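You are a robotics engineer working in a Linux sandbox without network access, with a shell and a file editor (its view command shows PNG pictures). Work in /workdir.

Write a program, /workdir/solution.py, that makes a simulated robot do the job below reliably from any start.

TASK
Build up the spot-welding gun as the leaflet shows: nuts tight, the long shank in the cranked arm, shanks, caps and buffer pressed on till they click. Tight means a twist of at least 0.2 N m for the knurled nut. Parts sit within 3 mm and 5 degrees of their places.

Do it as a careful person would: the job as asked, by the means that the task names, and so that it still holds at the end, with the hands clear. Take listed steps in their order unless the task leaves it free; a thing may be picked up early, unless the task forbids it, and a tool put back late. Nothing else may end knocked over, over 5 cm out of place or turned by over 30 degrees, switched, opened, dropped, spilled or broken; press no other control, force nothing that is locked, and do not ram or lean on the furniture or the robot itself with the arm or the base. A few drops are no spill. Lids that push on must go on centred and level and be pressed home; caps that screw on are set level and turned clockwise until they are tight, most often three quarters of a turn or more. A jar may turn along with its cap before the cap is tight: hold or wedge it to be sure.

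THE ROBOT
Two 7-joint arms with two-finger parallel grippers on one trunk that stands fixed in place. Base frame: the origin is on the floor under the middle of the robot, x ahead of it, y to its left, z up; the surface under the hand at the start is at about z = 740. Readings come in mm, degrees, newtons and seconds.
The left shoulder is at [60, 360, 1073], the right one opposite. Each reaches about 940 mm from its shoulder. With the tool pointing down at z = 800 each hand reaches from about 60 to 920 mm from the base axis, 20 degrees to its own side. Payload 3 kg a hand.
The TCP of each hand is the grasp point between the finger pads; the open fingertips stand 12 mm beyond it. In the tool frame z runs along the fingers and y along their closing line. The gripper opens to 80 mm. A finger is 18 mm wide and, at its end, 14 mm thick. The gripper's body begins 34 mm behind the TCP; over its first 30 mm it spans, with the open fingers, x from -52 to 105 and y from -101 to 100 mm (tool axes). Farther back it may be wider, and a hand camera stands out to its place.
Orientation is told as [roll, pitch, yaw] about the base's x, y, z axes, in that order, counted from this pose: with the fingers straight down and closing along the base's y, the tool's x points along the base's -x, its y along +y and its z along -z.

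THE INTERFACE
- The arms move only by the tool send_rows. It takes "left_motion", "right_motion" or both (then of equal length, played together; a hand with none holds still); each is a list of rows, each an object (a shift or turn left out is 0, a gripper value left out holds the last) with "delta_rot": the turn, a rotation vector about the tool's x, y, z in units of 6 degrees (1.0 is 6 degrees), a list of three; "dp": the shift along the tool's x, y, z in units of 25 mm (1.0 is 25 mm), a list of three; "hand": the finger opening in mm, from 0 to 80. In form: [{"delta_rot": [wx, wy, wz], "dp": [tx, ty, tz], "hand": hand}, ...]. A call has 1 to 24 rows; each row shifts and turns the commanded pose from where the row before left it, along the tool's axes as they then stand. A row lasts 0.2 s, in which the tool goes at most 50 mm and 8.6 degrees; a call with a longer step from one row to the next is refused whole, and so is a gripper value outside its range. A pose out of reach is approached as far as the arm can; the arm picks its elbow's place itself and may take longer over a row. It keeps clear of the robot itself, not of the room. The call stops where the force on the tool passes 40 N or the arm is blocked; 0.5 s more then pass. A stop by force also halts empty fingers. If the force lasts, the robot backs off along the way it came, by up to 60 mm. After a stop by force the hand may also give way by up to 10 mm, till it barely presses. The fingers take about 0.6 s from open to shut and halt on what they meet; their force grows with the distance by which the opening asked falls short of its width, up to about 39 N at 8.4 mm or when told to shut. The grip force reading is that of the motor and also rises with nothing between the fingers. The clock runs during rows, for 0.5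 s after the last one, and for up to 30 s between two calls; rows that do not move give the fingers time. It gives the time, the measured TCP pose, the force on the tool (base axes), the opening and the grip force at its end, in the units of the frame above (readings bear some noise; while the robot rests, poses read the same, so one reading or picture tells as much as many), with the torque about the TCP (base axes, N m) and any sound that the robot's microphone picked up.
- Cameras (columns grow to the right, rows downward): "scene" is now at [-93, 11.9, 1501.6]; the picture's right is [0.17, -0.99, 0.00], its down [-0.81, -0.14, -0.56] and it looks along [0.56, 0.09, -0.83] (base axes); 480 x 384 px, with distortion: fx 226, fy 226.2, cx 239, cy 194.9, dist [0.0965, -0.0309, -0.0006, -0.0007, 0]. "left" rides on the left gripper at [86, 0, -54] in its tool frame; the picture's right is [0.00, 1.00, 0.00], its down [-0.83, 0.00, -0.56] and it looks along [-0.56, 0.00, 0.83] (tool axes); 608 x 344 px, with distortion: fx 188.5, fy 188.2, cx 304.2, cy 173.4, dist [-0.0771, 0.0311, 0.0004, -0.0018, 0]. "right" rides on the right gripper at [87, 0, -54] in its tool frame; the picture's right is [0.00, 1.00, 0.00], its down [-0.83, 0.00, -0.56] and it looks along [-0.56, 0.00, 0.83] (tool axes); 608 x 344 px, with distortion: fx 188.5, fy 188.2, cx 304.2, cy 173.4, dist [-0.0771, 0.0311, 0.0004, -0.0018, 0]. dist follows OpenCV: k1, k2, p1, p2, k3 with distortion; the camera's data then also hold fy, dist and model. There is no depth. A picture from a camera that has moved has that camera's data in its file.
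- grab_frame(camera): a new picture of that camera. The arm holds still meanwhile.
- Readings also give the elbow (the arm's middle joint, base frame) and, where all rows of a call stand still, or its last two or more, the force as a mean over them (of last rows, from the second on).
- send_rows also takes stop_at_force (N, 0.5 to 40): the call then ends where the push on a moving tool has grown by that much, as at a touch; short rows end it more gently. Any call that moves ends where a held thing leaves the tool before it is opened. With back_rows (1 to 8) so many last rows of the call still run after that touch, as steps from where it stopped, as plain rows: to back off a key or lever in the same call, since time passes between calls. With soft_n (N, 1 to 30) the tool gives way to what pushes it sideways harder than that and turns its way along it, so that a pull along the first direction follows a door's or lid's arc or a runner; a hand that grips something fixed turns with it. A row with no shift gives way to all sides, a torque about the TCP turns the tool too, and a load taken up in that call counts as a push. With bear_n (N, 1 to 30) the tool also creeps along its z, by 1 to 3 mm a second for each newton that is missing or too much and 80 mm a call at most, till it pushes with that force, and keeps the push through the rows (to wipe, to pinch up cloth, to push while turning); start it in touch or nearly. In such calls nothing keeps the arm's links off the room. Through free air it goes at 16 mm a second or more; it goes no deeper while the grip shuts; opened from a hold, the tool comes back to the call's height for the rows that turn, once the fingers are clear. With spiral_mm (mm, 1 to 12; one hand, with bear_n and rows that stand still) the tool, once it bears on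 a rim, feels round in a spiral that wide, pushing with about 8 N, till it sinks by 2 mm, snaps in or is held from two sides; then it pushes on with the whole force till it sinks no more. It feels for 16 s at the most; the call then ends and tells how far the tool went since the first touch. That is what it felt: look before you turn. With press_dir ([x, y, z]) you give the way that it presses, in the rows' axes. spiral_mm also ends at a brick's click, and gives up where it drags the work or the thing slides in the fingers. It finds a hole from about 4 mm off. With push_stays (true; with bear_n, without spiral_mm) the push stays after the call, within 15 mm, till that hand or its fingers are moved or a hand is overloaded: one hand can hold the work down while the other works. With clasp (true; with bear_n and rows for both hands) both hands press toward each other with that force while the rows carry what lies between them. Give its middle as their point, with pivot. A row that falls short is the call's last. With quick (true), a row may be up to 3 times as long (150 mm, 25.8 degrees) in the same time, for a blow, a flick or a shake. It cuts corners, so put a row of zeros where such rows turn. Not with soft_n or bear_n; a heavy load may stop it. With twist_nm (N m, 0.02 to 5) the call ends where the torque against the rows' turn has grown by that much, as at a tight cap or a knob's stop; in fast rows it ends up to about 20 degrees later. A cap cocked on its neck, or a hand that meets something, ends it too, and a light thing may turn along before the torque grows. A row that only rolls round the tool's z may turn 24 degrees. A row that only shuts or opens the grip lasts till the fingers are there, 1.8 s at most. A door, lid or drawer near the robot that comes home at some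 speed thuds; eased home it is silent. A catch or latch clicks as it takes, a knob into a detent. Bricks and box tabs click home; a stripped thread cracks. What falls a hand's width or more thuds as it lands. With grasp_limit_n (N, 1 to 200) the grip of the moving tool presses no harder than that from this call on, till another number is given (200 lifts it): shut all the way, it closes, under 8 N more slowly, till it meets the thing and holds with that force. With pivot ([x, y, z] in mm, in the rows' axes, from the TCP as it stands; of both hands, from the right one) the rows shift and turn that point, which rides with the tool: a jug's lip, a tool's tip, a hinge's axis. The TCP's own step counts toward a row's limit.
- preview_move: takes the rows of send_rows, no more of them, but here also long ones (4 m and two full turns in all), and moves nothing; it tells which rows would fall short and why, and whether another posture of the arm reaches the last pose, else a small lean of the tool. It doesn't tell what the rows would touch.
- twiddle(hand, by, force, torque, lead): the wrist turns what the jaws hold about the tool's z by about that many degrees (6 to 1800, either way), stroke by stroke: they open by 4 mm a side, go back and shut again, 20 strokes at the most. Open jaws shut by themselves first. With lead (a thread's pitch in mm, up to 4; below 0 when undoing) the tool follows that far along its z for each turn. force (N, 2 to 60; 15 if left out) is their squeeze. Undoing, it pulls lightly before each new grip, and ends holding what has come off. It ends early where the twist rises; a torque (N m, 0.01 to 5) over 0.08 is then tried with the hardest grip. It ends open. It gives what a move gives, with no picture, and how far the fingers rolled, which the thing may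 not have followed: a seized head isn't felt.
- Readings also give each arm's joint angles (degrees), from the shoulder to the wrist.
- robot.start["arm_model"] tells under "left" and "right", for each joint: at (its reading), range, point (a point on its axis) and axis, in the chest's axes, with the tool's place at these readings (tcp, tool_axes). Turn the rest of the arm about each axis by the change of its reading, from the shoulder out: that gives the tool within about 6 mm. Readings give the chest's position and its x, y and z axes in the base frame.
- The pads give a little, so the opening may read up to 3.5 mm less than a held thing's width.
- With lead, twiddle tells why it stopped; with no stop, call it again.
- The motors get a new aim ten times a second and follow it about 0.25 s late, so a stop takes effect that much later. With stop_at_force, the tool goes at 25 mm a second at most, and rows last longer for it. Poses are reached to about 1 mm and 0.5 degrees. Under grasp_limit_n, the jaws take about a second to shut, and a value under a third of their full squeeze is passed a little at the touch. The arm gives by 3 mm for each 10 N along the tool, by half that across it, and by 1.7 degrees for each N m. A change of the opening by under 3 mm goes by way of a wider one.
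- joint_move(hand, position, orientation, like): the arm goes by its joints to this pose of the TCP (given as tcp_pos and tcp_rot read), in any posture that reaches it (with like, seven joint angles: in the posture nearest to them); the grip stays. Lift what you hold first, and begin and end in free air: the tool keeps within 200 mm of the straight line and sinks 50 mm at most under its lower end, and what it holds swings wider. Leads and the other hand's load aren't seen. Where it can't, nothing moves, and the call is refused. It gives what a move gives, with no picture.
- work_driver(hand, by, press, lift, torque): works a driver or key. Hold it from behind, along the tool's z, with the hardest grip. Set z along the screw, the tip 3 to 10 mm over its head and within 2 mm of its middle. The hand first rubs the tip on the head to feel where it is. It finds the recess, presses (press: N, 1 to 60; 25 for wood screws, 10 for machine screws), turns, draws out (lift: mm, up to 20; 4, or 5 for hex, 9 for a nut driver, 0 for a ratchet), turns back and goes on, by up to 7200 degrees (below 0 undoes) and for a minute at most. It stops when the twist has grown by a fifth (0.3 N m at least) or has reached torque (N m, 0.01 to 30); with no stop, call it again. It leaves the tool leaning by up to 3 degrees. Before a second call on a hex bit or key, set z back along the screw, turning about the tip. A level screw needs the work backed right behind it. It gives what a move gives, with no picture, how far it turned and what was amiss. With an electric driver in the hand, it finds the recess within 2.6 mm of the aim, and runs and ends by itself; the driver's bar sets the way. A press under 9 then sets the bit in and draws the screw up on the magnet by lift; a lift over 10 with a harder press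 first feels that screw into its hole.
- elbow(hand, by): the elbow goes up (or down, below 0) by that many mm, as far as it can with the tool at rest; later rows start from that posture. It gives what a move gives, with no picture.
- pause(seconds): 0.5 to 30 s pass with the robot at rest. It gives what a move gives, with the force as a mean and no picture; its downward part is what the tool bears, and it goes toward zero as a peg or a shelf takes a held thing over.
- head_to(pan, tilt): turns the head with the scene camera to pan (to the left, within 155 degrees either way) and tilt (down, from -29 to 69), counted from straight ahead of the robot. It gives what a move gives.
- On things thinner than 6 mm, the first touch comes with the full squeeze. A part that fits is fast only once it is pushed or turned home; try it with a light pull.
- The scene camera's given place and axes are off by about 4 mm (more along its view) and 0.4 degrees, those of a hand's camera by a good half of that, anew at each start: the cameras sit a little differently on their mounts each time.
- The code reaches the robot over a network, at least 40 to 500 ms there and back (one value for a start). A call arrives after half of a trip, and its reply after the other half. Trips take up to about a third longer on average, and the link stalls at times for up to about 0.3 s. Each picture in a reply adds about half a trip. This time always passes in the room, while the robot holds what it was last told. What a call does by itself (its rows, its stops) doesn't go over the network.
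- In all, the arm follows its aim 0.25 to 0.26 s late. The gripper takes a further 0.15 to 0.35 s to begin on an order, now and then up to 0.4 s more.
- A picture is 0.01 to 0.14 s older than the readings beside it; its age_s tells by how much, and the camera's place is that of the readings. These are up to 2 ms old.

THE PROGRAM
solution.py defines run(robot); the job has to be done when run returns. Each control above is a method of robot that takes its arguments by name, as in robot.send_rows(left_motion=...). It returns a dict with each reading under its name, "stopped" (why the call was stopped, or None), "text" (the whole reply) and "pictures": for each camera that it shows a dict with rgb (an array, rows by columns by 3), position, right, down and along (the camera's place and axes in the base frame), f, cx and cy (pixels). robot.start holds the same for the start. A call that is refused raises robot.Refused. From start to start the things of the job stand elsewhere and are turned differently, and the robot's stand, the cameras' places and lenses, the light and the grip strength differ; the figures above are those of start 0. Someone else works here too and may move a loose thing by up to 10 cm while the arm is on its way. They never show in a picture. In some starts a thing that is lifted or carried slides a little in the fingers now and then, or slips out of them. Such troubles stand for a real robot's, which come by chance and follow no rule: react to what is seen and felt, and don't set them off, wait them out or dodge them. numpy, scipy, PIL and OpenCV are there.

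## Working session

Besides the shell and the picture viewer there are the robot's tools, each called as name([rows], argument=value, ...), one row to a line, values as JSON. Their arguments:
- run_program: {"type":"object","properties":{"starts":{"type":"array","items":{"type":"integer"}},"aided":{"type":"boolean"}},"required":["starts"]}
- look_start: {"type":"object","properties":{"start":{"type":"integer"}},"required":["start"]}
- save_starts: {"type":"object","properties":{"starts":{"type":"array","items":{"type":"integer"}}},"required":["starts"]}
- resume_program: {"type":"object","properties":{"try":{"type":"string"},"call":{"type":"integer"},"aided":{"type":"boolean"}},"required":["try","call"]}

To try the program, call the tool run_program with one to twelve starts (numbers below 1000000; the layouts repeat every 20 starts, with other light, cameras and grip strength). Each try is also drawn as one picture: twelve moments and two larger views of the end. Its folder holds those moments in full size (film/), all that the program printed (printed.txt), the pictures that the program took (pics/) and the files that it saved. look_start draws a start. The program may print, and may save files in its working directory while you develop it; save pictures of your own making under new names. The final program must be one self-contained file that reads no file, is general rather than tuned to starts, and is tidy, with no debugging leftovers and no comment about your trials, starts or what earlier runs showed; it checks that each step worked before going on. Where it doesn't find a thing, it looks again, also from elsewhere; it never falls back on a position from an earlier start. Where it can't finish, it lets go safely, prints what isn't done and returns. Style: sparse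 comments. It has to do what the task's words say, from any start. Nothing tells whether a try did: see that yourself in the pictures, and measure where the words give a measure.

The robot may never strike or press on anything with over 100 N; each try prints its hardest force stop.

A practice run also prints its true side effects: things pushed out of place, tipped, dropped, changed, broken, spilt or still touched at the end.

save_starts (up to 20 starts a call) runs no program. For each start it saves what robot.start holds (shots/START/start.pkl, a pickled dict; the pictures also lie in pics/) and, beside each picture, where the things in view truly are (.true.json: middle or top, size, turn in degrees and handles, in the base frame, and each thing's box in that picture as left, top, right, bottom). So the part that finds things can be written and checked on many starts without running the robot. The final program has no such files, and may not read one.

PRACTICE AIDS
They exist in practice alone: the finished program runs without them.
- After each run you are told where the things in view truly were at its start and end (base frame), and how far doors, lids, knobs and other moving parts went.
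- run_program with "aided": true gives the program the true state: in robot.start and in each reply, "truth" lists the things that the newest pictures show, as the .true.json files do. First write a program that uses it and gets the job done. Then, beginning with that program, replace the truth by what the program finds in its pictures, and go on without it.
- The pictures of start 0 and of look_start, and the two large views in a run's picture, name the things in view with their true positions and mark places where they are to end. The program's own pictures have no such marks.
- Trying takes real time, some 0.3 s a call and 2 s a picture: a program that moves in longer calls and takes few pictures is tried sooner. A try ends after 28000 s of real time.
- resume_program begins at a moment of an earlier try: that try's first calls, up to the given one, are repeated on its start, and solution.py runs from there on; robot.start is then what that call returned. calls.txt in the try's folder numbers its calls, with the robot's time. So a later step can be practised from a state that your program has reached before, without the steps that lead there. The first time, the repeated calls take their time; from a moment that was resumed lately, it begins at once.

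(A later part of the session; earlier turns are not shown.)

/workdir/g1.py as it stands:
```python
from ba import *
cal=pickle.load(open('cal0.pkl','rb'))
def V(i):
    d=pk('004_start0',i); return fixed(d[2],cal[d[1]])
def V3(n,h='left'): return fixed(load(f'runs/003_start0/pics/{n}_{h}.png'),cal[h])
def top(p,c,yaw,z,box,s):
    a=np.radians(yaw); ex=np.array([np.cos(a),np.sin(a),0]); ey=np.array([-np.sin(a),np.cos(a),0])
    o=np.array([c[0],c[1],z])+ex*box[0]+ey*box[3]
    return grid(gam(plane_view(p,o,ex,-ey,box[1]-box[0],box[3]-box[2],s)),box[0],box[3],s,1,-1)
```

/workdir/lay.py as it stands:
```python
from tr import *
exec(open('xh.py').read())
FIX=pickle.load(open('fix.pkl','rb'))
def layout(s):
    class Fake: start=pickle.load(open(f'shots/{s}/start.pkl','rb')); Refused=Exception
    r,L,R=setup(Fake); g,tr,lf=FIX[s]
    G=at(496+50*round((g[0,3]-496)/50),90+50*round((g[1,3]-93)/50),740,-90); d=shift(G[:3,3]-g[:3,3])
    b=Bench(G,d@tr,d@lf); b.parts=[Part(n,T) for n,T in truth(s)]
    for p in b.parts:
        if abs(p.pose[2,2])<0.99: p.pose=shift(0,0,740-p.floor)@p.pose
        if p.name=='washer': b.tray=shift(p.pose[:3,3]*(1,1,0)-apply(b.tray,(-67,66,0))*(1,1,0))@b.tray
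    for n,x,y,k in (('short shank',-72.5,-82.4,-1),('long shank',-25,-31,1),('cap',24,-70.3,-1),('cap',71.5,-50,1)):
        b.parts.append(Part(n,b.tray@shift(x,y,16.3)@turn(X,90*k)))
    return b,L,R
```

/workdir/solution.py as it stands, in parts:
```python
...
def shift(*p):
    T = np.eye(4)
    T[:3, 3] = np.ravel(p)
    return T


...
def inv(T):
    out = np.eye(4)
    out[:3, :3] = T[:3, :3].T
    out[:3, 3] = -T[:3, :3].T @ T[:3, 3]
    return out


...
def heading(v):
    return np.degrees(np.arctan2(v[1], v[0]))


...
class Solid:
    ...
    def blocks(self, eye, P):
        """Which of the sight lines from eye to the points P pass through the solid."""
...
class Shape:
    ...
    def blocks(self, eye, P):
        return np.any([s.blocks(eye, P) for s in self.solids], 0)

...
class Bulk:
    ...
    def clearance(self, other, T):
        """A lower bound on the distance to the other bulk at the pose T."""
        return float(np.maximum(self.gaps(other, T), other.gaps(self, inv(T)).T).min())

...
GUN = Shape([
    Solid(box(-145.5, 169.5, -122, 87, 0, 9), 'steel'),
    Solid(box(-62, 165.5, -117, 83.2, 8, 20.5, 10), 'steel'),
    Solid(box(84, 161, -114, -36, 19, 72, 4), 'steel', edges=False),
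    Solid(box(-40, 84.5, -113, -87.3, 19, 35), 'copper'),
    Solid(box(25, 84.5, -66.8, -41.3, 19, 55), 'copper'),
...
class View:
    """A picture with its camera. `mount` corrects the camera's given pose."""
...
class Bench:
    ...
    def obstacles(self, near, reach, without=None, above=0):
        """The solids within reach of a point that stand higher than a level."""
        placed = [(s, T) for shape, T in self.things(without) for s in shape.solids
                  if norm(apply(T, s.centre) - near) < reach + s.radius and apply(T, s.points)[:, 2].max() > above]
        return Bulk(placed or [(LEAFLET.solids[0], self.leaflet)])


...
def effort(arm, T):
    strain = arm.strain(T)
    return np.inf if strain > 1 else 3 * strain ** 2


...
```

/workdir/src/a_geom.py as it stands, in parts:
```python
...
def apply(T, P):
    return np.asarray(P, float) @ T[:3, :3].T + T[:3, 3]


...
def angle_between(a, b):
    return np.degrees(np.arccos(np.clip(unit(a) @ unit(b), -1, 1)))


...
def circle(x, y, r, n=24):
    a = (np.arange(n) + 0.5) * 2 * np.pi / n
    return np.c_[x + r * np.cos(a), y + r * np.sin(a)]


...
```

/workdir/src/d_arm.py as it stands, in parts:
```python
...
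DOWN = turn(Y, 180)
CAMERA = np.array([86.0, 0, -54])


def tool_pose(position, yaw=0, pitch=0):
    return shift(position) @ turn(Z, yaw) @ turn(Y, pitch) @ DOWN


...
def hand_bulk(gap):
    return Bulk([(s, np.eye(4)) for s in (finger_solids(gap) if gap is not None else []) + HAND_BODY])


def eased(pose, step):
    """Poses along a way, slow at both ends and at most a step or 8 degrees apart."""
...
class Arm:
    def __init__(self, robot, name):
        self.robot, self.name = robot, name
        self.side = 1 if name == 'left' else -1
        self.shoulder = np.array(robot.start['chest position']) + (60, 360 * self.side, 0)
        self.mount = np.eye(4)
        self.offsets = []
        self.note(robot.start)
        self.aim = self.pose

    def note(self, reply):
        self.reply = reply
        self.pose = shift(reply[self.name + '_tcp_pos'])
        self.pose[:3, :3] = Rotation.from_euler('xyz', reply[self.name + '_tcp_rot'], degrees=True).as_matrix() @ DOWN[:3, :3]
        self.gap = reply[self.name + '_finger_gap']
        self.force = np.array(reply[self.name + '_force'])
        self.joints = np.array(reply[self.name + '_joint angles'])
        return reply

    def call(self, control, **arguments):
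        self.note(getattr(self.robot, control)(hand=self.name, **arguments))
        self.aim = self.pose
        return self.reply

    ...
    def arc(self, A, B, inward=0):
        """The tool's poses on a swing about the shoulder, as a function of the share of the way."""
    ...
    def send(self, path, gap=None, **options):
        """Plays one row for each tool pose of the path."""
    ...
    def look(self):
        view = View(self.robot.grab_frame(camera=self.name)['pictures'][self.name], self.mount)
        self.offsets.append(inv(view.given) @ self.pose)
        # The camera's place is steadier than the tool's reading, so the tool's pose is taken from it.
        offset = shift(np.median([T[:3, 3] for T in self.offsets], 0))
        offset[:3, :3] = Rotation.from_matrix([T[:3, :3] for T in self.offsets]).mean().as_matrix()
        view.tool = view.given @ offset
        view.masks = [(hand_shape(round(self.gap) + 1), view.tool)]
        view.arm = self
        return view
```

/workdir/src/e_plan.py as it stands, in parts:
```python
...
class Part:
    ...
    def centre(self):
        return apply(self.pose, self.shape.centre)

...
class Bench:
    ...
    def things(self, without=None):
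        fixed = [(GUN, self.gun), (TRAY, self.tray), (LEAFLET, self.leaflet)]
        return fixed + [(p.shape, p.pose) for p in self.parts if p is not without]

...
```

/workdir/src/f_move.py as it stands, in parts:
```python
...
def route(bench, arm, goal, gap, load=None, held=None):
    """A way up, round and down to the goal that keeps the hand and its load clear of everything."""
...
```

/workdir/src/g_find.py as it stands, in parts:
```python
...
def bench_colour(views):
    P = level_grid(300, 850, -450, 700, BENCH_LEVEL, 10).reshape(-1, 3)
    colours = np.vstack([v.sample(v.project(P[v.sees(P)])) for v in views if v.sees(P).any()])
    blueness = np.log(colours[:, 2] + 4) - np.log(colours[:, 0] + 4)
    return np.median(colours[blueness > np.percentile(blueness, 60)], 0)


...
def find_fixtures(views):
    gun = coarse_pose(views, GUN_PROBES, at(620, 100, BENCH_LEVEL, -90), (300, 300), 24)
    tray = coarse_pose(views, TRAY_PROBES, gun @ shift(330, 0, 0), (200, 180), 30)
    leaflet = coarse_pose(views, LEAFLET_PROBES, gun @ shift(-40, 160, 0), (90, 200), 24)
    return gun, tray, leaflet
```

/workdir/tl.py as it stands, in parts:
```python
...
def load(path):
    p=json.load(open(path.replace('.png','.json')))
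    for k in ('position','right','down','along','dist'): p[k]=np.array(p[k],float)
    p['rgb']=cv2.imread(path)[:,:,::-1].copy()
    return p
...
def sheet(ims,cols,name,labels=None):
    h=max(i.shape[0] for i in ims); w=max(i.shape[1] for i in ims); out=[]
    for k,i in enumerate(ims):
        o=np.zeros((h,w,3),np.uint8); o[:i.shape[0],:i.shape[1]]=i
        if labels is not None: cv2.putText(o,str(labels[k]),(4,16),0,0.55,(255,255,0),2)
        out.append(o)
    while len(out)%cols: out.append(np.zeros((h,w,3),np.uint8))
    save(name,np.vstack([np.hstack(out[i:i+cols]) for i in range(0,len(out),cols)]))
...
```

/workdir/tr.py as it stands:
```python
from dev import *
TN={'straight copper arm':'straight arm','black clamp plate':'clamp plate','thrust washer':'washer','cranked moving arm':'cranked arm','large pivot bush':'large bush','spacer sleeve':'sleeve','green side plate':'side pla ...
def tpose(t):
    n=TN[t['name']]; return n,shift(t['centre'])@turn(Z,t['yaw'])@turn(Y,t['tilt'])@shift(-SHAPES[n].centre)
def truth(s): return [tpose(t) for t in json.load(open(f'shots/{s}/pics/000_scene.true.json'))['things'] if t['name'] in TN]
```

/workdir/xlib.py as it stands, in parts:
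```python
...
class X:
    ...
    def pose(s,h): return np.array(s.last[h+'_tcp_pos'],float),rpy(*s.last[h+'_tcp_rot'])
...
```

View /workdir/start0/pics/000_scene.png

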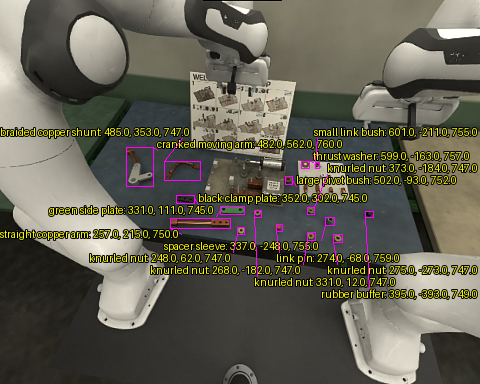

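```bash
cd /workdir && cat > plot.py <<'E'
from lay import *
def draw(b,s=0.55,x0=120,x1=1000,y0=-620,y1=820,extra=()):
    im=np.full((int((x1-x0)*s),int((y1-y0)*s),3),60,np.uint8)
    px=lambda P:np.c_[(y1-P[:,1])*s,(x1-P[:,0])*s].round().astype(np.int32)
    col={'steel':(130,130,130),'white':(220,220,220),'copper':(220,120,60),'brown':(150,90,40),'brass':(230,210,60),'red':(255,0,0),'green':(0,200,0),'black':(0,0,0),'grey':(170,170,255),'silver':(200,230,230),None:(90,90,90)}
    items=[(apply(T,so.points),so.paint) for sh,T in list(b.things())+list(extra) for so in sh.solids]
    for P,c in sorted(items,key=lambda o:o[0][:,2].max()): cv2.fillConvexPoly(im,cv2.convexHull(px(P)),col[c])
    for y in (360,-360):
        c=px(np.array([[60,y]]))[0]; cv2.circle(im,tuple(map(int,c)),int(780*s),(0,100,100),1); cv2.circle(im,tuple(map(int,c)),int(300*s),(0,100,100),1)
    return im
if __name__=='__main__':
    sheet([draw(layout(s)[0],0.33) for s in range(20)],4,'v/a.png',range(20))
    for s in range(20):
        b=layout(s)[0]; C=np.array([p.centre for p in b.parts]); print(s,b.gun[:2,3],b.tray[:2,3],C.min(0)[:2],C.max(0)[:2],[(p.name,round(float(angle_between(p.pose[:3,2],Z))),p.centre.round()) for p in b.parts[:16] if p.pose[2,2]<0.999 or (p.floor>742 and p.name!='washer')])
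E
python plot.py; python -c "
import json;d=json.load(open('shots/7/pics/000_scene.true.json'));print(d.keys());[print(t) for t in d['things']]" | cut -c1-260
```

```text
0 [496.  90.] [ 538.46 -234.97] [ 248. -393.] [601. 562.] [('small bush', 0, array([ 601., -211.,  755.]))]
1 [646. 190.] [ 611. -127.] [ 384. -291.] [759. 580.] []
2 [546.  40.] [ 511. -277.] [ 305. -400.] [685. 361.] [('large bush', 180, array([685., 145., 752.]))]
3 [546. 140.] [ 512.78 -178.7 ] [ 293. -268.] [681. 530.] [('large bush', 180, array([ 646., -196.,  752.])), ('pin', 0, array([ 495., -268.,  767.]))]
4 [496.  90.] [ 436.29 -257.5 ] [ 286. -346.] [753. 542.] []
5 [546. 190.] [ 522. -154.] [ 303. -294.] [659. 579.] [('large bush', 73, array([526.,   3., 752.])), ('sleeve', 0, array([505., -85., 763.])), ('short shank', 90, array([458., -82., 756.]))]
6 [546.  90.] [ 520.78 -238.7 ] [ 281.   -311.78] [719. 595.] []
7 [746. 240.] [718.58 -97.45] [ 515. -240.] [897. 697.] [('sleeve', 90, array([862., 146., 750.]))]
8 [646. 190.] [ 581.36 -136.73] [ 389. -266.] [827. 623.] [('large bush', 73, array([647.,   2., 752.])), ('small bush', 0, array([ 550., -208.,  755.])), ('pin', 0, array([ 633., -136.,  767.]))]
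9 [546.  90.] [ 519.46 -204.97] [ 304. -377.] [666. 475.] [('sleeve', 0, array([ 544., -298.,  763.])), ('small bush', 6, array([ 584., -250.,  756.]))]
10 [646. 240.] [611. -77.] [ 398. -219.] [740. 678.] []
11 [496. 140.] [ 441.27 -180.25] [ 246. -348.] [568. 478.] [('sleeve', 0, array([ 468., -223.,  763.]))]
12 [596. 140.] [ 561. -177.] [ 345. -389.] [727. 498.] []
13 [646.  90.] [ 611. -227.] [ 403. -394.] [775. 429.] []
14 [496. 190.] [ 461. -127.] [ 258. -310.] [626. 668.] []
15 [546.  40.] [ 511. -277.] [ 275. -436.] [729. 482.] []
16 [596.  90.] [ 568.27 -228.25] [ 343. -322.] [736. 446.] []
17 [546. 140.] [ 524.78 -180.7 ] [ 311. -358.] [666. 511.] [('buffer', 0, array([ 542., -208.,  757.]))]
18 [596. 140.] [ 561. -177.] [ 359. -309.] [726. 648.] [('nut', 7, array([464.,  73., 748.])), ('buffer', 87, array([ 669., -201.,  749.]))]
19 [646.  90.] [ 603.82 -211.81] [ 410. -399.] [746. 466.] [('small bush', 0, array([ 617., -291.,  755.]))]
dict_keys(['time_s', 'things'])
{'name': 'straight copper arm', 'centre': [560.0, 295.0, 750.0], 'size': [214.0, 24.0, 20.0], 'yaw': -90.0, 'tilt': 0, 'foot_top_z': [740.0, 760.0], 'box': [193, 208, 231, 219]}
{'name': 'black clamp plate', 'centre': [571.0, 138.0, 745.0], 'size': [66.0, 24.0, 10.0], 'yaw': 11.0, 'tilt': 0, 'foot_top_z': [740.0, 750.0], 'box': [238, 211, 242, 222]}
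{'name': 'thrust washer', 'centre': [788.0, -34.0, 757.0], 'size': [34.0, 32.0, 5.0], 'yaw': -91.0, 'tilt': 0, 'foot_top_z': [755.0, 760.0]}
{'name': 'cranked moving arm', 'centre': [569.0, 600.0, 760.0], 'size': [208.0, 94.0, 40.0], 'yaw': -90.0, 'tilt': 0, 'foot_top_z': [740.0, 780.0], 'box': [145, 199, 182, 214]}
{'name': 'large pivot bush', 'centre': [515.0, -240.0, 752.0], 'size': [30.0, 29.0, 24.0], 'yaw': -55.0, 'tilt': 0, 'foot_top_z': [740.0, 764.0], 'box': [310, 232, 317, 239]}
{'name': 'spacer sleeve', 'centre': [862.0, 146.0, 749.0], 'size': [20.0, 20.0, 30.0], 'yaw': -82.0, 'tilt': 90, 'foot_top_z': [736.0, 762.0]}
{'name': 'green side plate', 'centre': [725.0, 468.0, 745.0], 'size': [96.0, 32.0, 10.0], 'yaw': -62.0, 'tilt': 0, 'foot_top_z': [740.0, 750.0], 'box': [187, 188, 202, 194]}
{'name': 'small link bush', 'centre': [848.0, -8.0, 747.0], 'size': [20.0, 19.0, 14.0], 'yaw': -132.0, 'tilt': 0, 'foot_top_z': [740.0, 754.0]}
{'name': 'link pin', 'centre': [835.0, 39.0, 759.0], 'size': [18.0, 18.0, 38.0], 'yaw': 131.0, 'tilt': 0, 'foot_top_z': [740.0, 778.0]}
{'name': 'braided copper shunt', 'centre': [782.0, 697.0, 747.0], 'size': [121.0, 109.0, 19.0], 'yaw': -154.0, 'tilt': 0, 'foot_top_z': [737.0, 757.0], 'box': [156, 175, 174, 189]}
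{'name': 'knurled nut', 'centre': [589.0, 4.0, 747.0], 'size': [26.0, 25.0, 15.0], 'yaw': -76.0, 'tilt': 0, 'foot_top_z': [740.0, 755.0]}
{'name': 'knurled nut', 'centre': [652.0, 34.0, 747.0], 'size': [26.0, 25.0, 15.0], 'yaw': -75.0, 'tilt': 0, 'foot_top_z': [740.0, 755.0]}
{'name': 'knurled nut', 'centre': [580.0, -175.0, 747.0], 'size': [26.0, 25.0, 15.0], 'yaw': 11.0, 'tilt': 0, 'foot_top_z': [740.0, 755.0], 'box': [296, 222, 301, 227]}
{'name': 'knurled nut', 'centre': [897.0, -89.0, 747.0], 'size': [26.0, 25.0, 15.0], 'yaw': 107.0, 'tilt': 0, 'foot_top_z': [740.0, 755.0]}
{'name': 'knurled nut', 'centre': [593.0, -111.0, 747.0], 'size': [26.0, 25.0, 15.0], 'yaw': -168.0, 'tilt': 0, 'foot_top_z': [740.0, 755.0], 'box': [283, 218, 289, 223]}
{'name': 'rubber buffer', 'centre': [559.0, -58.0, 749.0], 'size': [18.0, 18.0, 19.0], 'yaw': -44.0, 'tilt': 0, 'foot_top_z': [740.0, 759.0]}
```

View /workdir/v/a.png

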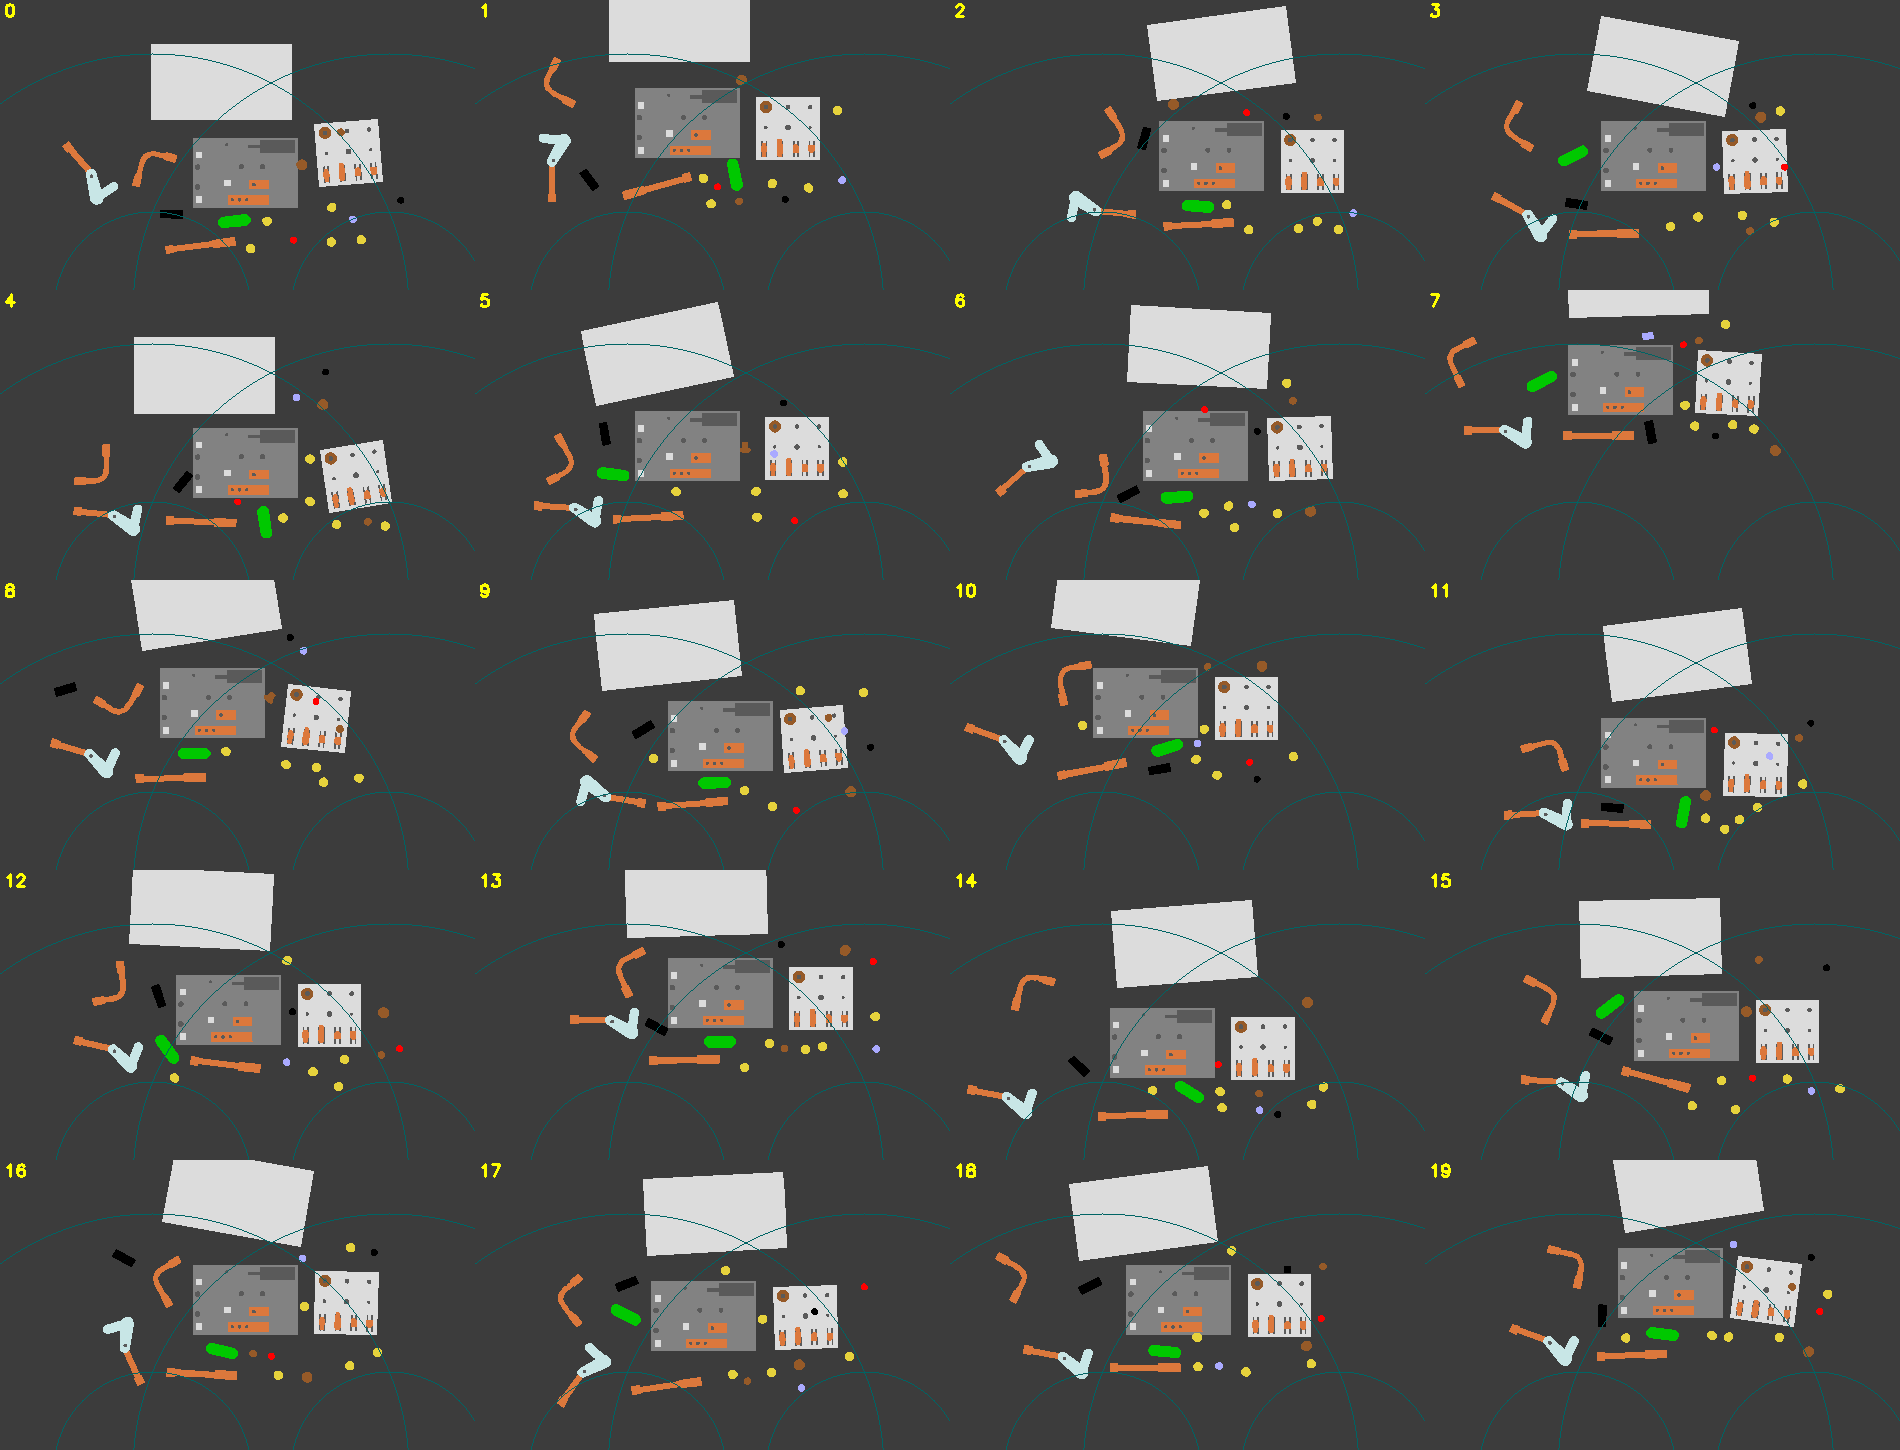

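```bash
cd /workdir && cat g5.py g4.py | cut -c1-250; ls runs runs/008*/ | head -40; python - <<'E'
import pickle
for s in range(20):
    d=pickle.load(open(f'shots/{s}/start.pkl','rb')); print(s,d['left_tcp_pos'],d['left_tcp_rot'],d['right_tcp_pos'],d['right_tcp_rot'],d['head pan, tilt'],d['chest position'])
print(d.keys())
E
```

```text
from g2 import *
import g1
TV=[V(i) for i in (25,26,27,30,31,32,33,34,35,36,37)]+[V3(n,'right') for n in ('060','063','065','067')]
T=shift(533,-235,740)@turn(Z,-86.6)
T=fit(TV,S(box(-93,93,-93,93,0,8)),T,(4,4,0,0,0,3),(6,4,3,2))
refine(TV,lambda *p:S(box(*p)),(-93,93,-93,93,0,8),T,'tray'); print(T[:3,3],heading(T[:3,0]))
a=heading(T[:3,0])
ims=[g1.top(g1.V(30),T[:2,3],a,756,(-100,0,-100,-20),7),g1.top(g1.V(33),T[:2,3],a,756,(0,100,-100,-20),7)]
sheet(ims,2,'v/a.png')
def shank(y0,y1,y2,y3,r0,r1,r2,x,z): return S(rod((x,y0,z),(x,y1+.5,z),r0),rod((x,y1,z),(x,y2,z),r1),rod((x,y2-.5,z),(x,y3,z),r2))
refine(TV,shank,(-83,-68,-54,-46,5.7,8,5.7,-69,16),T,'short')
refine(TV,shank,(-80,-72,-44,-30,5.7,8,5.7,-23,16),T,'long')
for n,p in (('washerpeg',(-69,69,5,8,20)),('peg',(-10,69,4.5,8,22)),('peg',(69,69,4.5,8,22)),('peg',(-69,2,3,8,18)),('peg',(69,2,3,8,16)),('tube',(0,2,9,8,30))):
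    refine(TV,lambda *p:S(post(*p)),p,T,n,reaches=(6,4,3,2,1.5))
d=pk('004_start0',51); v=View(d[2],twist(cal['left'])); print(d[4][0])
ims=[]
for i,ex in ((51,(1,0,0)),(52,(1,0,0))):
    d=pk('004_start0',i); p=g1.fixed(d[2],cal['left']); c=d[4][0]
    ims.append(grid(gam(g1.plane_view(p,c+[-120,0,150],ex,(0,0,-1),240,170,3.5),0.6),-120,150,3.5,1,-1))
sheet([cv2.imread('v/a.png')[:,:,::-1],np.hstack(ims)],1,'v/a.png')
from g2 import *
ims=[]
def VV(*i): return [V(k) for k in i]
def do(name,views,make,p,T,spread=(3,3,0,0,0,3),show=(0,1),s=4):
    T=fit(views,make(*p),T,spread)
    for i in range(2):
        import io,contextlib
        with contextlib.redirect_stdout(io.StringIO()): p=refine(views,make,p,T,name,reaches=(2,1.5))
        T=fit(views,make(*p),T,spread,(1.5,1.5))
    p=refine(views,make,p,T,name,reaches=(1.5,))
    print('     at',T[:3,3],heading(T[:3,0]).round(2))
    for k in show:
        im=overlay(views[k],[(make(*p),T)],s,pad=6); f=min(1,460/max(im.shape[:2])); ims.append(cv2.resize(im,None,fx=f,fy=f,interpolation=cv2.INTER_AREA))
    return p,T
at=lambda x,y,z,a=0:shift(x,y,z)@turn(Z,a)
def crank(rh,re,rl,bh,bl,zt,zl,hx0,hx1,hy0,hy1,rt,sx,sy,ex):
    return S(prism(np.vstack([circle(0,0,rh),circle(ex,36,re)]),0,zt),prism(np.vstack([circle(0,0,rl),circle(8,62,rl)]),zl,zt-0.1),rod((hx1-1,36,10),(ex,36,10),rt),box(hx0,hx1,hy0,hy1,0,20),post(sx,sy,4,zt-1,40),
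      marks=[hole((0,0,zt),bh),hole((8,62,zt),bl)])
do('crank',VV(8,9,10,11,12,13),crank,(18,14,12.5,9.5,6.5,20,10,-184,-160,24,48,8,-59,32,-64),at(482,562,740,-139)@shift(82,-27.5,0),show=(0,3))
def arm(x0,x1,w,hx0,hx1,hw,rt,b1,b2,d,h):
    return S(box(x0,x1,-w,w,0,h,2.5),rod((hx1-1,0,10),(x0+1,0,10),rt),box(hx0,hx1,-hw,hw,0,h),marks=[hole((0,0,h),b1),hole((d,0,h),b2),hole((-d,0,h),b2)])
do('arm',VV(19,20,21,18,17),arm,(-33,33,12,-178,-156,12,8,5,4,22,20),at(257,215,740,-83)@shift(74,0,0))
do('clamp',VV(17,18,20),lambda l,w,h,b1,b2,d:S(box(-l,l,-w,w,0,h,2.5),marks=[hole((0,0,h),b1),hole((d,0,h),b2),hole((-d,0,h),b2)]),(33,12,10,5,4,22),at(352,302,740,-92))
do('green',VV(23,24,19)+[V3('039')],lambda r,h,b,d:S(prism(np.vstack([circle(d,0,r),circle(-d,0,r)]),0,h),marks=[hole((d,0,h),b),hole((-d,0,h),b)]),(16,10,6.5,32),at(331,111,740,-83))
def shunt(b,h,w,l0,l1,zc,rc,rb,dx,dy):
    arc=[(-98+0.,86-33),(-98,40),(-97,27),(-91.5,14.5),(-82.5,5.5),(-70,1),(-55,0),(-33,0)]
    return S(box(-l1,l0,-w,w,0,h,3),box(dx-w,dx+w,dy-l1,dy+l0,0,h,3),rod((-19,0,zc),(-33,0,zc),rc),rod((dx,dy-19,zc),(dx,dy-33,zc),rc),*[rod((*a,zc),(*c,zc),rb) for a,c in zip(arc,arc[1:])],marks=[hole((0,0,h),b),hole((dx,dy,h),b)])
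do('shunt',VV(14,15,16),shunt,(4.8,4,11,12,23,7,7.5,7,-98,86),at(485,353,740,166)@shift(48.3,-43,0))
rs=(3,3,0,0,0,0)
do('nut',VV(43,44),lambda r,h,b:S(post(0,0,r,0,h),marks=[hole((0,0,h),b)]),(13,15,4.7),at(275,-273,740),rs,s=8)
do('sleeve',VV(41,42),lambda r,h,b:S(post(0,0,r,0,h),marks=[hole((0,0,h),b)]),(10,30,6.7),at(337,-248,740),rs,s=8)
do('buffer',VV(39,40),lambda r,h,r2:S(lathe((r,0),(r,h-2),(r2,h))),(9,19,7.5),at(395,-393,740),rs,s=8)
do('pin',VV(45,46),lambda r,h,h0,r2:S(post(0,0,r,h0,h),post(0,0,r2,0,h0+1)),(9,38,26,3.5),at(274,-68,740),rs,s=8)
bush=lambda r,h,h0,r2,b:S(post(0,0,r,h0,h),post(0,0,r2,0,h0+1),marks=[hole((0,0,h),b)])
do('bush',VV(38)+[V3('063','right'),V3('036'),V3('043')],bush,(15,24,20,9,6.7),at(502,-93,740),rs,s=8)
do('sbush',VV(36,37,35),bush,(10,14,10,6,4.3),at(601,-211,748),rs,s=8)
do('washer',VV(36,37,35),lambda r,h0,h,b:S(post(0,0,r,h0,h),marks=[hole((0,0,h),b)]),(17,0,5,6.8),at(599,-163,755),rs,s=8)
sheet(ims,4,'v/a.png')
runs:
002_start5
003_start0
004_start0
005_start0
006_start0
007_start0
008_start0

runs/008_start0/:
calls.txt
film.png
p001.pkl
p002.pkl
p003.pkl
p004.pkl
p005.pkl
p006.pkl
p007.pkl
p008.pkl
p009.pkl
p010.pkl
p011.pkl
p012.pkl
p013.pkl
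p014.pkl
p015.pkl
p016.pkl
p017.pkl
p018.pkl
p019.pkl
p020.pkl
p021.pkl
p022.pkl
p023.pkl
p024.pkl
p025.pkl
p026.pkl
p027.pkl
p028.pkl
0 [633.4, 138.1, 1040.0] [0.0, 0.0, 0.0] [449.7, -293.6, 1080.2] [0.0, 0.0, 0.0] [9.5, 55.7] [-0.2, 0.0, 1072.9]
1 [502.3, 261.6, 1060.0] [0.0, 0.0, 0.0] [604.1, -198.5, 1052.9] [0.0, 0.0, 0.0] [17.1, 52.4] [0.0, 0.1, 1073.2]
2 [546.7, 196.8, 1023.4] [0.0, 0.0, 0.0] [511.4, -357.8, 1036.7] [0.0, 0.0, 0.0] [5.7, 54.3] [0.1, 0.0, 1073.1]
3 [589.8, 234.6, 1058.3] [0.0, 0.0, 0.0] [470.9, -265.5, 1036.3] [0.0, 0.0, 0.0] [16.6, 54.2] [0.0, -0.1, 1073.0]
4 [604.2, 172.3, 1094.6] [0.0, 0.0, 0.0] [482.3, -260.3, 1044.9] [0.0, 0.0, 0.0] [12.9, 59.2] [-0.0, 0.0, 1072.9]
5 [597.3, 315.5, 1075.4] [0.0, 0.0, 0.0] [596.3, -170.6, 1119.2] [0.0, 0.0, 0.0] [16.4, 55.7] [0.0, -0.1, 1073.0]
6 [523.6, 159.2, 1110.7] [0.0, 0.0, 0.0] [636.2, -214.4, 1119.7] [0.0, 0.0, 0.0] [16.2, 55.3] [0.1, 0.1, 1072.9]
7 [608.3, 304.1, 1046.7] [0.0, 0.0, 0.0] [499.6, -179.1, 1068.8] [0.0, 0.0, 0.0] [11.0, 42.7] [0.0, -0.0, 1073.0]
8 [535.1, 266.5, 1037.4] [0.0, 0.0, 0.0] [537.4, -167.9, 1071.7] [0.0, 0.0, 0.0] [14.2, 50.6] [0.1, -0.1, 1072.8]
9 [661.5, 168.3, 1065.5] [0.0, 0.0, 0.0] [475.8, -236.2, 1022.2] [0.0, 0.0, 0.0] [8.3, 54.5] [0.0, 0.3, 1073.0]
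10 [452.2, 276.3, 1099.1] [0.0, 0.0, 0.0] [609.2, -180.7, 1056.0] [0.0, 0.0, 0.0] [12.0, 50.5] [0.1, 0.0, 1073.1]
11 [467.9, 250.3, 1040.1] [0.0, 0.0, 0.0] [604.1, -250.0, 1075.5] [0.0, 0.0, 0.0] [12.7, 57.2] [0.1, 0.0, 1073.1]
12 [640.2, 47.8, 1050.1] [0.0, 0.0, 0.0] [425.9, -343.2, 1111.5] [0.0, 0.0, 0.0] [7.4, 52.1] [0.0, -0.0, 1073.0]
13 [408.8, 37.0, 1086.1] [0.0, 0.0, 0.0] [576.5, -366.9, 1081.5] [0.0, 0.0, 0.0] [5.2, 49.1] [0.2, 0.1, 1073.0]
14 [526.7, 281.2, 1030.2] [0.0, 0.0, 0.0] [653.8, -213.6, 1103.6] [0.0, 0.0, 0.0] [20.2, 55.6] [-0.2, -0.1, 1072.9]
15 [540.1, 5.4, 1031.9] [0.0, 0.0, 0.0] [385.1, -362.8, 1058.2] [0.0, 0.0, 0.1] [3.6, 54.1] [-0.2, 0.1, 1073.1]
16 [605.0, 213.9, 1044.2] [0.0, 0.0, 0.0] [472.5, -309.5, 1059.7] [0.0, 0.0, 0.0] [10.8, 52.8] [0.1, 0.0, 1073.1]
17 [544.4, 113.7, 1048.9] [0.0, 0.0, 0.0] [614.4, -332.6, 1057.0] [0.0, 0.0, 0.0] [13.3, 53.8] [0.1, 0.2, 1073.0]
18 [485.3, 175.1, 1049.1] [0.0, 0.0, 0.0] [597.3, -338.9, 1067.2] [0.0, 0.0, 0.0] [12.4, 51.9] [0.0, 0.1, 1073.1]
19 [625.2, 136.9, 1102.4] [0.0, 0.0, 0.0] [405.4, -315.2, 1021.9] [0.0, 0.0, 0.0] [6.9, 49.3] [-0.1, -0.0, 1072.9]
dict_keys(['stopped', 'text', 'clock', 'left_tcp_pos', 'left_tcp_rot', 'left_force', 'left_moment', 'left_finger_gap', 'left_gripper_force', 'left_joint angles', 'left_elbow', 'right_tcp_pos', 'right_tcp_rot', 'right_force', 'right_moment', 'right_finger_gap', 'right_gripper_force', 'right_joint angles', 'right_elbow', 'chest position', 'chest axes', 'head pan, tilt', 'pictures', 'arm_model'])
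```

```bash
cd /workdir && python - <<'E'
import re
p='src/d_arm.py'; s=open(p).read()
s=s.replace("""        self.mount = np.eye(4)
        self.offsets = []
""","""        self.mount, self.bias = np.eye(4), np.zeros(3)
        self.offsets = []
        self.parked = False
""")
s=s.replace("self.pose = shift(reply[self.name + '_tcp_pos'])","self.pose = shift(reply[self.name + '_tcp_pos'] + self.bias)")
s=s.replace("""        view = View(self.robot.grab_frame(camera=self.name)['pictures'][self.name], self.mount)
""","""        pic = self.robot.grab_frame(camera=self.name)['pictures'][self.name]
        view = View({**pic, 'position': pic['position'] + self.bias}, self.mount)
""")
s=s.replace("""CAMERA = np.array([86.0, 0, -54])
""","""CAMERA = np.array([86.0, 0, -54])
SIGHT = np.array([-0.37, 0, 0.93])
""")
s=s.replace("        view.arm = self\n","        view.arm, view.balance = self, self.balance\n")
s=s.replace("        self.parked = False\n","        self.balance = None\n        self.parked = False\n")
open(p,'w').write(s)
p='src/f_move.py'; s=open(p).read()
s+='''

def vantage(bench, arm, point, distance, swing=0):
    """The cost and pose for a look at a point, from the shoulder's side or swung round from there."""
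    wish = heading(point - arm.shoulder) + swing
    options = []
    for turned, pitch, farther in itertools.product(range(-180, 180, 30), (0, 15, 30), (0, 50)):
        T = tool_pose(point, wish + turned, pitch) @ shift(-CAMERA - (distance + farther) * SIGHT)
        options.append((2 * effort(arm, T) + abs(turned) / 60 + pitch / 20 + farther / 40, T))
    around = bench.obstacles(point, 500)
    for cost, T in sorted(options, key=lambda o: o[0]):
        if cost < np.inf and around.clearance(hand_bulk(80), T) > 20:
            eye = apply(T, CAMERA)
            if not GUN.blocks(apply(inv(bench.gun), eye), apply(inv(bench.gun), [point + 12 * Z]))[0] or point[2] > bench.level + 30:
                return cost, T
    return np.inf, None
'''
open(p,'w').write(s)
E
cat > src/m_job.py <<'E'


# ---------------------------------------------------------------- the job

# Points of the gun frame to look at: x, y, z, the camera's distance and its swing round the point.
CALIBRATION_LOOKS = {
    'left': [(-20, -40, 35, 250, 0), (-20, -60, 35, 165, 60), (20, -20, 35, 190, -65), (-60, 0, 35, 175, 170)],
    'right': [(120, -40, 35, 250, 0), (60, -70, 35, 170, -55), (180, 0, 35, 200, 70), (300, 0, 35, 170, -170)],
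}
SURVEY_LOOKS = {
    'left': [(-230, 90, 0, 230, 0), (-450, 80, 0, 240, 0), (-470, -150, 0, 240, 0), (-250, -150, 0, 230, 0), (-40, -210, 0, 230, 0)],
    'right': [(240, 150, 0, 220, 0), (450, 130, 0, 230, 0), (470, -110, 0, 230, 0), (330, -60, 0, 200, 0), (290, -230, 0, 230, 0),
              (110, -190, 0, 220, 0)],
}


class Job:
    def __init__(self, robot):
        self.robot = robot
        self.arms = [Arm(robot, 'left'), Arm(robot, 'right')]
        self.bench = None
        self.views = []

    def rest_pose(self, arm):
        return tool_pose((310, 540 * arm.side, 1040), -10 * arm.side)

    def travel(self, arm, goal, gap, load=None, held=None):
        for other in self.arms:
            if other is not arm and not other.parked:
                other.parked = other.send(route(self.bench, other, self.rest_pose(other), 30), 30)
        arm.parked = False
        if abs(arm.joints[2]) > 45:
            arm.call('elbow', by=300)
        return arm.send(route(self.bench, arm, goal, gap, load, held), None if load else gap)

    def look_at(self, arm, point, distance, swing=0):
        pose = vantage(self.bench, arm, point, distance, swing)[1]
        if pose is None or not self.travel(arm, pose, 80):
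            return []
        return [arm.look()]

    def tour(self, arm, looks):
        return [view for *point, distance, swing in looks
                for view in self.look_at(arm, apply(self.bench.gun, point), distance, swing)]

    def survey(self):
        for arm in self.arms:
            arm.parked = arm.send(eased(arm.arc(arm.aim, self.rest_pose(arm)), 42))
        scene = View(self.robot.grab_frame(camera='scene')['pictures']['scene'])
        scene.balance = bench_colour([scene])
        self.bench = Bench(*find_fixtures([scene]))
        for arm in self.arms:
            self.views += self.tour(arm, CALIBRATION_LOOKS[arm.name] + SURVEY_LOOKS[arm.name])


def run(robot):
    Job(robot).survey()
E
cat > hook.py <<'E'

import pickle,time,traceback
np.set_printoptions(precision=1,suppress=True,linewidth=170)
LOG=open('log.txt','w'); T0=time.time()
def log(*a): print(*a,file=LOG,flush=True)
class Spy:
    def __init__(s,r): s.r=r; s.start=r.start; s.Refused=r.Refused; s.n=0; s.pics=0; s.clock=0
    def __getattr__(s,name):
        def f(**k):
            o=getattr(s.r,name)(**k); s.n+=1
            if name!='grab_frame':
                h=k.get('hand') or ('left' if 'left_motion' in k else 'right'); s.clock=o['clock']
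                extra={a:str(b)[:130] for a,b in o.items() if not a.startswith(('left','right','chest','head','text','pictures','clock','stops so','truth','stopped in')) and b}
                log(f"  [{s.n}] {h[0]} {name if name!='send_rows' else len(k[h+'_motion'])} {({a:b for a,b in k.items() if 'motion' not in a and a not in('hand','press_dir')}) or ''} t{o['clock']} {o[h+'_tcp_pos']} r{o[h+'_tcp_rot']} F{o[h+'_force']} M{o[h+'_moment']} gap {o[h+'_finger_gap']} gf {o[h+'_gripper_force']} q{[round(q) for q in o[h+'_joint angles']]} {extra or ''}".replace(', ',' '))
            else: s.last=o['pictures'][k['camera']]
            if name=='grab_frame' and k['camera']=='scene': pickle.dump(s.last,open(f'scene{s.n}.pkl','wb'))
            return o
        return f
_look=Arm.look
def look(self):
    v=_look(self); r=self.robot; r.pics+=1; v.number=r.pics; log(f'  [{r.n}] pic {r.pics} {self.name}')
    pic=dict(r.last); pic['rgb']=cv2.imencode('.png',np.asarray(pic['rgb'],np.uint8))[1]
    pickle.dump(dict(pic=pic,arm=self.name,tool=v.tool,gap=self.gap,mount=self.mount,bias=self.bias.copy(),balance=self.balance),open(f'p{r.pics:03d}.pkl','wb'))
    return v
Arm.look=look
_run=run
def run(robot):
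    r=Spy(robot)
    try: _run(r)
    except Exception: log(traceback.format_exc()); print(traceback.format_exc()[-600:])
    print('calls',r.n,'pics',r.pics,'sim',r.clock,'real',round(time.time()-T0),'cpu',round(time.process_time()),'began',time.strftime('%X',time.gmtime(T0)))
E
cat > build.sh <<'E'
cat src/[a-y]_*.py > solution.py; [ "$1" = final ] || cat hook.py $1 >> solution.py; python -m py_compile solution.py && wc -l solution.py
E
sh build.sh; python - <<'E'
from lay import *
for s in (0,7,14,15):
    b,L,R=layout(s); b.parts=[]
    for a in (L,R):
        t=time.time(); o=[vantage(b,a,apply(b.gun,p),d,sw) for *p,d,sw in CALIBRATION_LOOKS[a.name]+SURVEY_LOOKS[a.name]]
        print(s,a.name,[(round(c,1),) + ((round(T[2,3]-740),round(angle_between(T[:3,2],-Z))) if T is not None else ()) for c,T in o],round(time.time()-t,1))
E
```

```text
1005 solution.py
0 left [(0.0, 214, 0), (0.0, 134, 0), (0.0, 158, 0), (np.float64(0.6), 144, 0), (0.0, 160, 0), (0.0, 169, 0), (0.8, 164, 15), (0.8, 154, 15), (0.8, 154, 15)] 0.7
0 right [(0.0, 214, 0), (0.0, 139, 0), (0.0, 167, 0), (np.float64(0.6), 139, 0), (0.0, 151, 0), (0.0, 160, 0), (0.8, 154, 15), (0.0, 132, 0), (1.5, 138, 30), (0.0, 151, 0)] 0.7
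7 left [(0.0, 214, 0), (0.0, 134, 0), (0.0, 158, 0), (np.float64(0.6), 144, 0), (3.2, 154, 15), (4.0, 148, 30), (0.0, 169, 0), (0.0, 160, 0), (0.0, 160, 0)] 0.6
7 right [(np.float64(3.7), 209, 15), (np.float64(3.7), 130, 15), (np.float64(2.3), 159, 15), (np.float64(0.8), 139, 0), (np.float64(7.1), 128, 30), (4.0, 138, 30), (0.0, 160, 0), (0.0, 132, 0), (0.0, 160, 0), (0.0, 151, 0)] 0.7
14 left [(0.0, 214, 0), (0.0, 134, 0), (0.0, 158, 0), (np.float64(0.6), 144, 0), (0.0, 160, 0), (0.0, 169, 0), (0.0, 169, 0), (0.8, 154, 15), (1.5, 138, 30)] 0.6
14 right [(0.0, 214, 0), (0.0, 139, 0), (0.0, 167, 0), (np.float64(0.6), 139, 0), (0.0, 151, 0), (0.0, 160, 0), (0.8, 154, 15), (0.0, 132, 0), (0.8, 154, 15), (0.0, 151, 0)] 0.7
15 left [(0.0, 214, 0), (0.0, 134, 0), (0.0, 158, 0), (np.float64(0.6), 144, 0), (0.0, 160, 0), (0.0, 169, 0), (np.float64(0.5), 169, 0), (0.8, 154, 15), (0.0, 160, 0)] 0.6
15 right [(0.0, 214, 0), (0.0, 139, 0), (0.0, 167, 0), (np.float64(0.6), 139, 0), (0.0, 151, 0), (0.0, 160, 0), (np.float64(0.0), 160, 0), (0.0, 132, 0), (np.float64(0.8), 154, 15), (0.0, 151, 0)] 0.6
```

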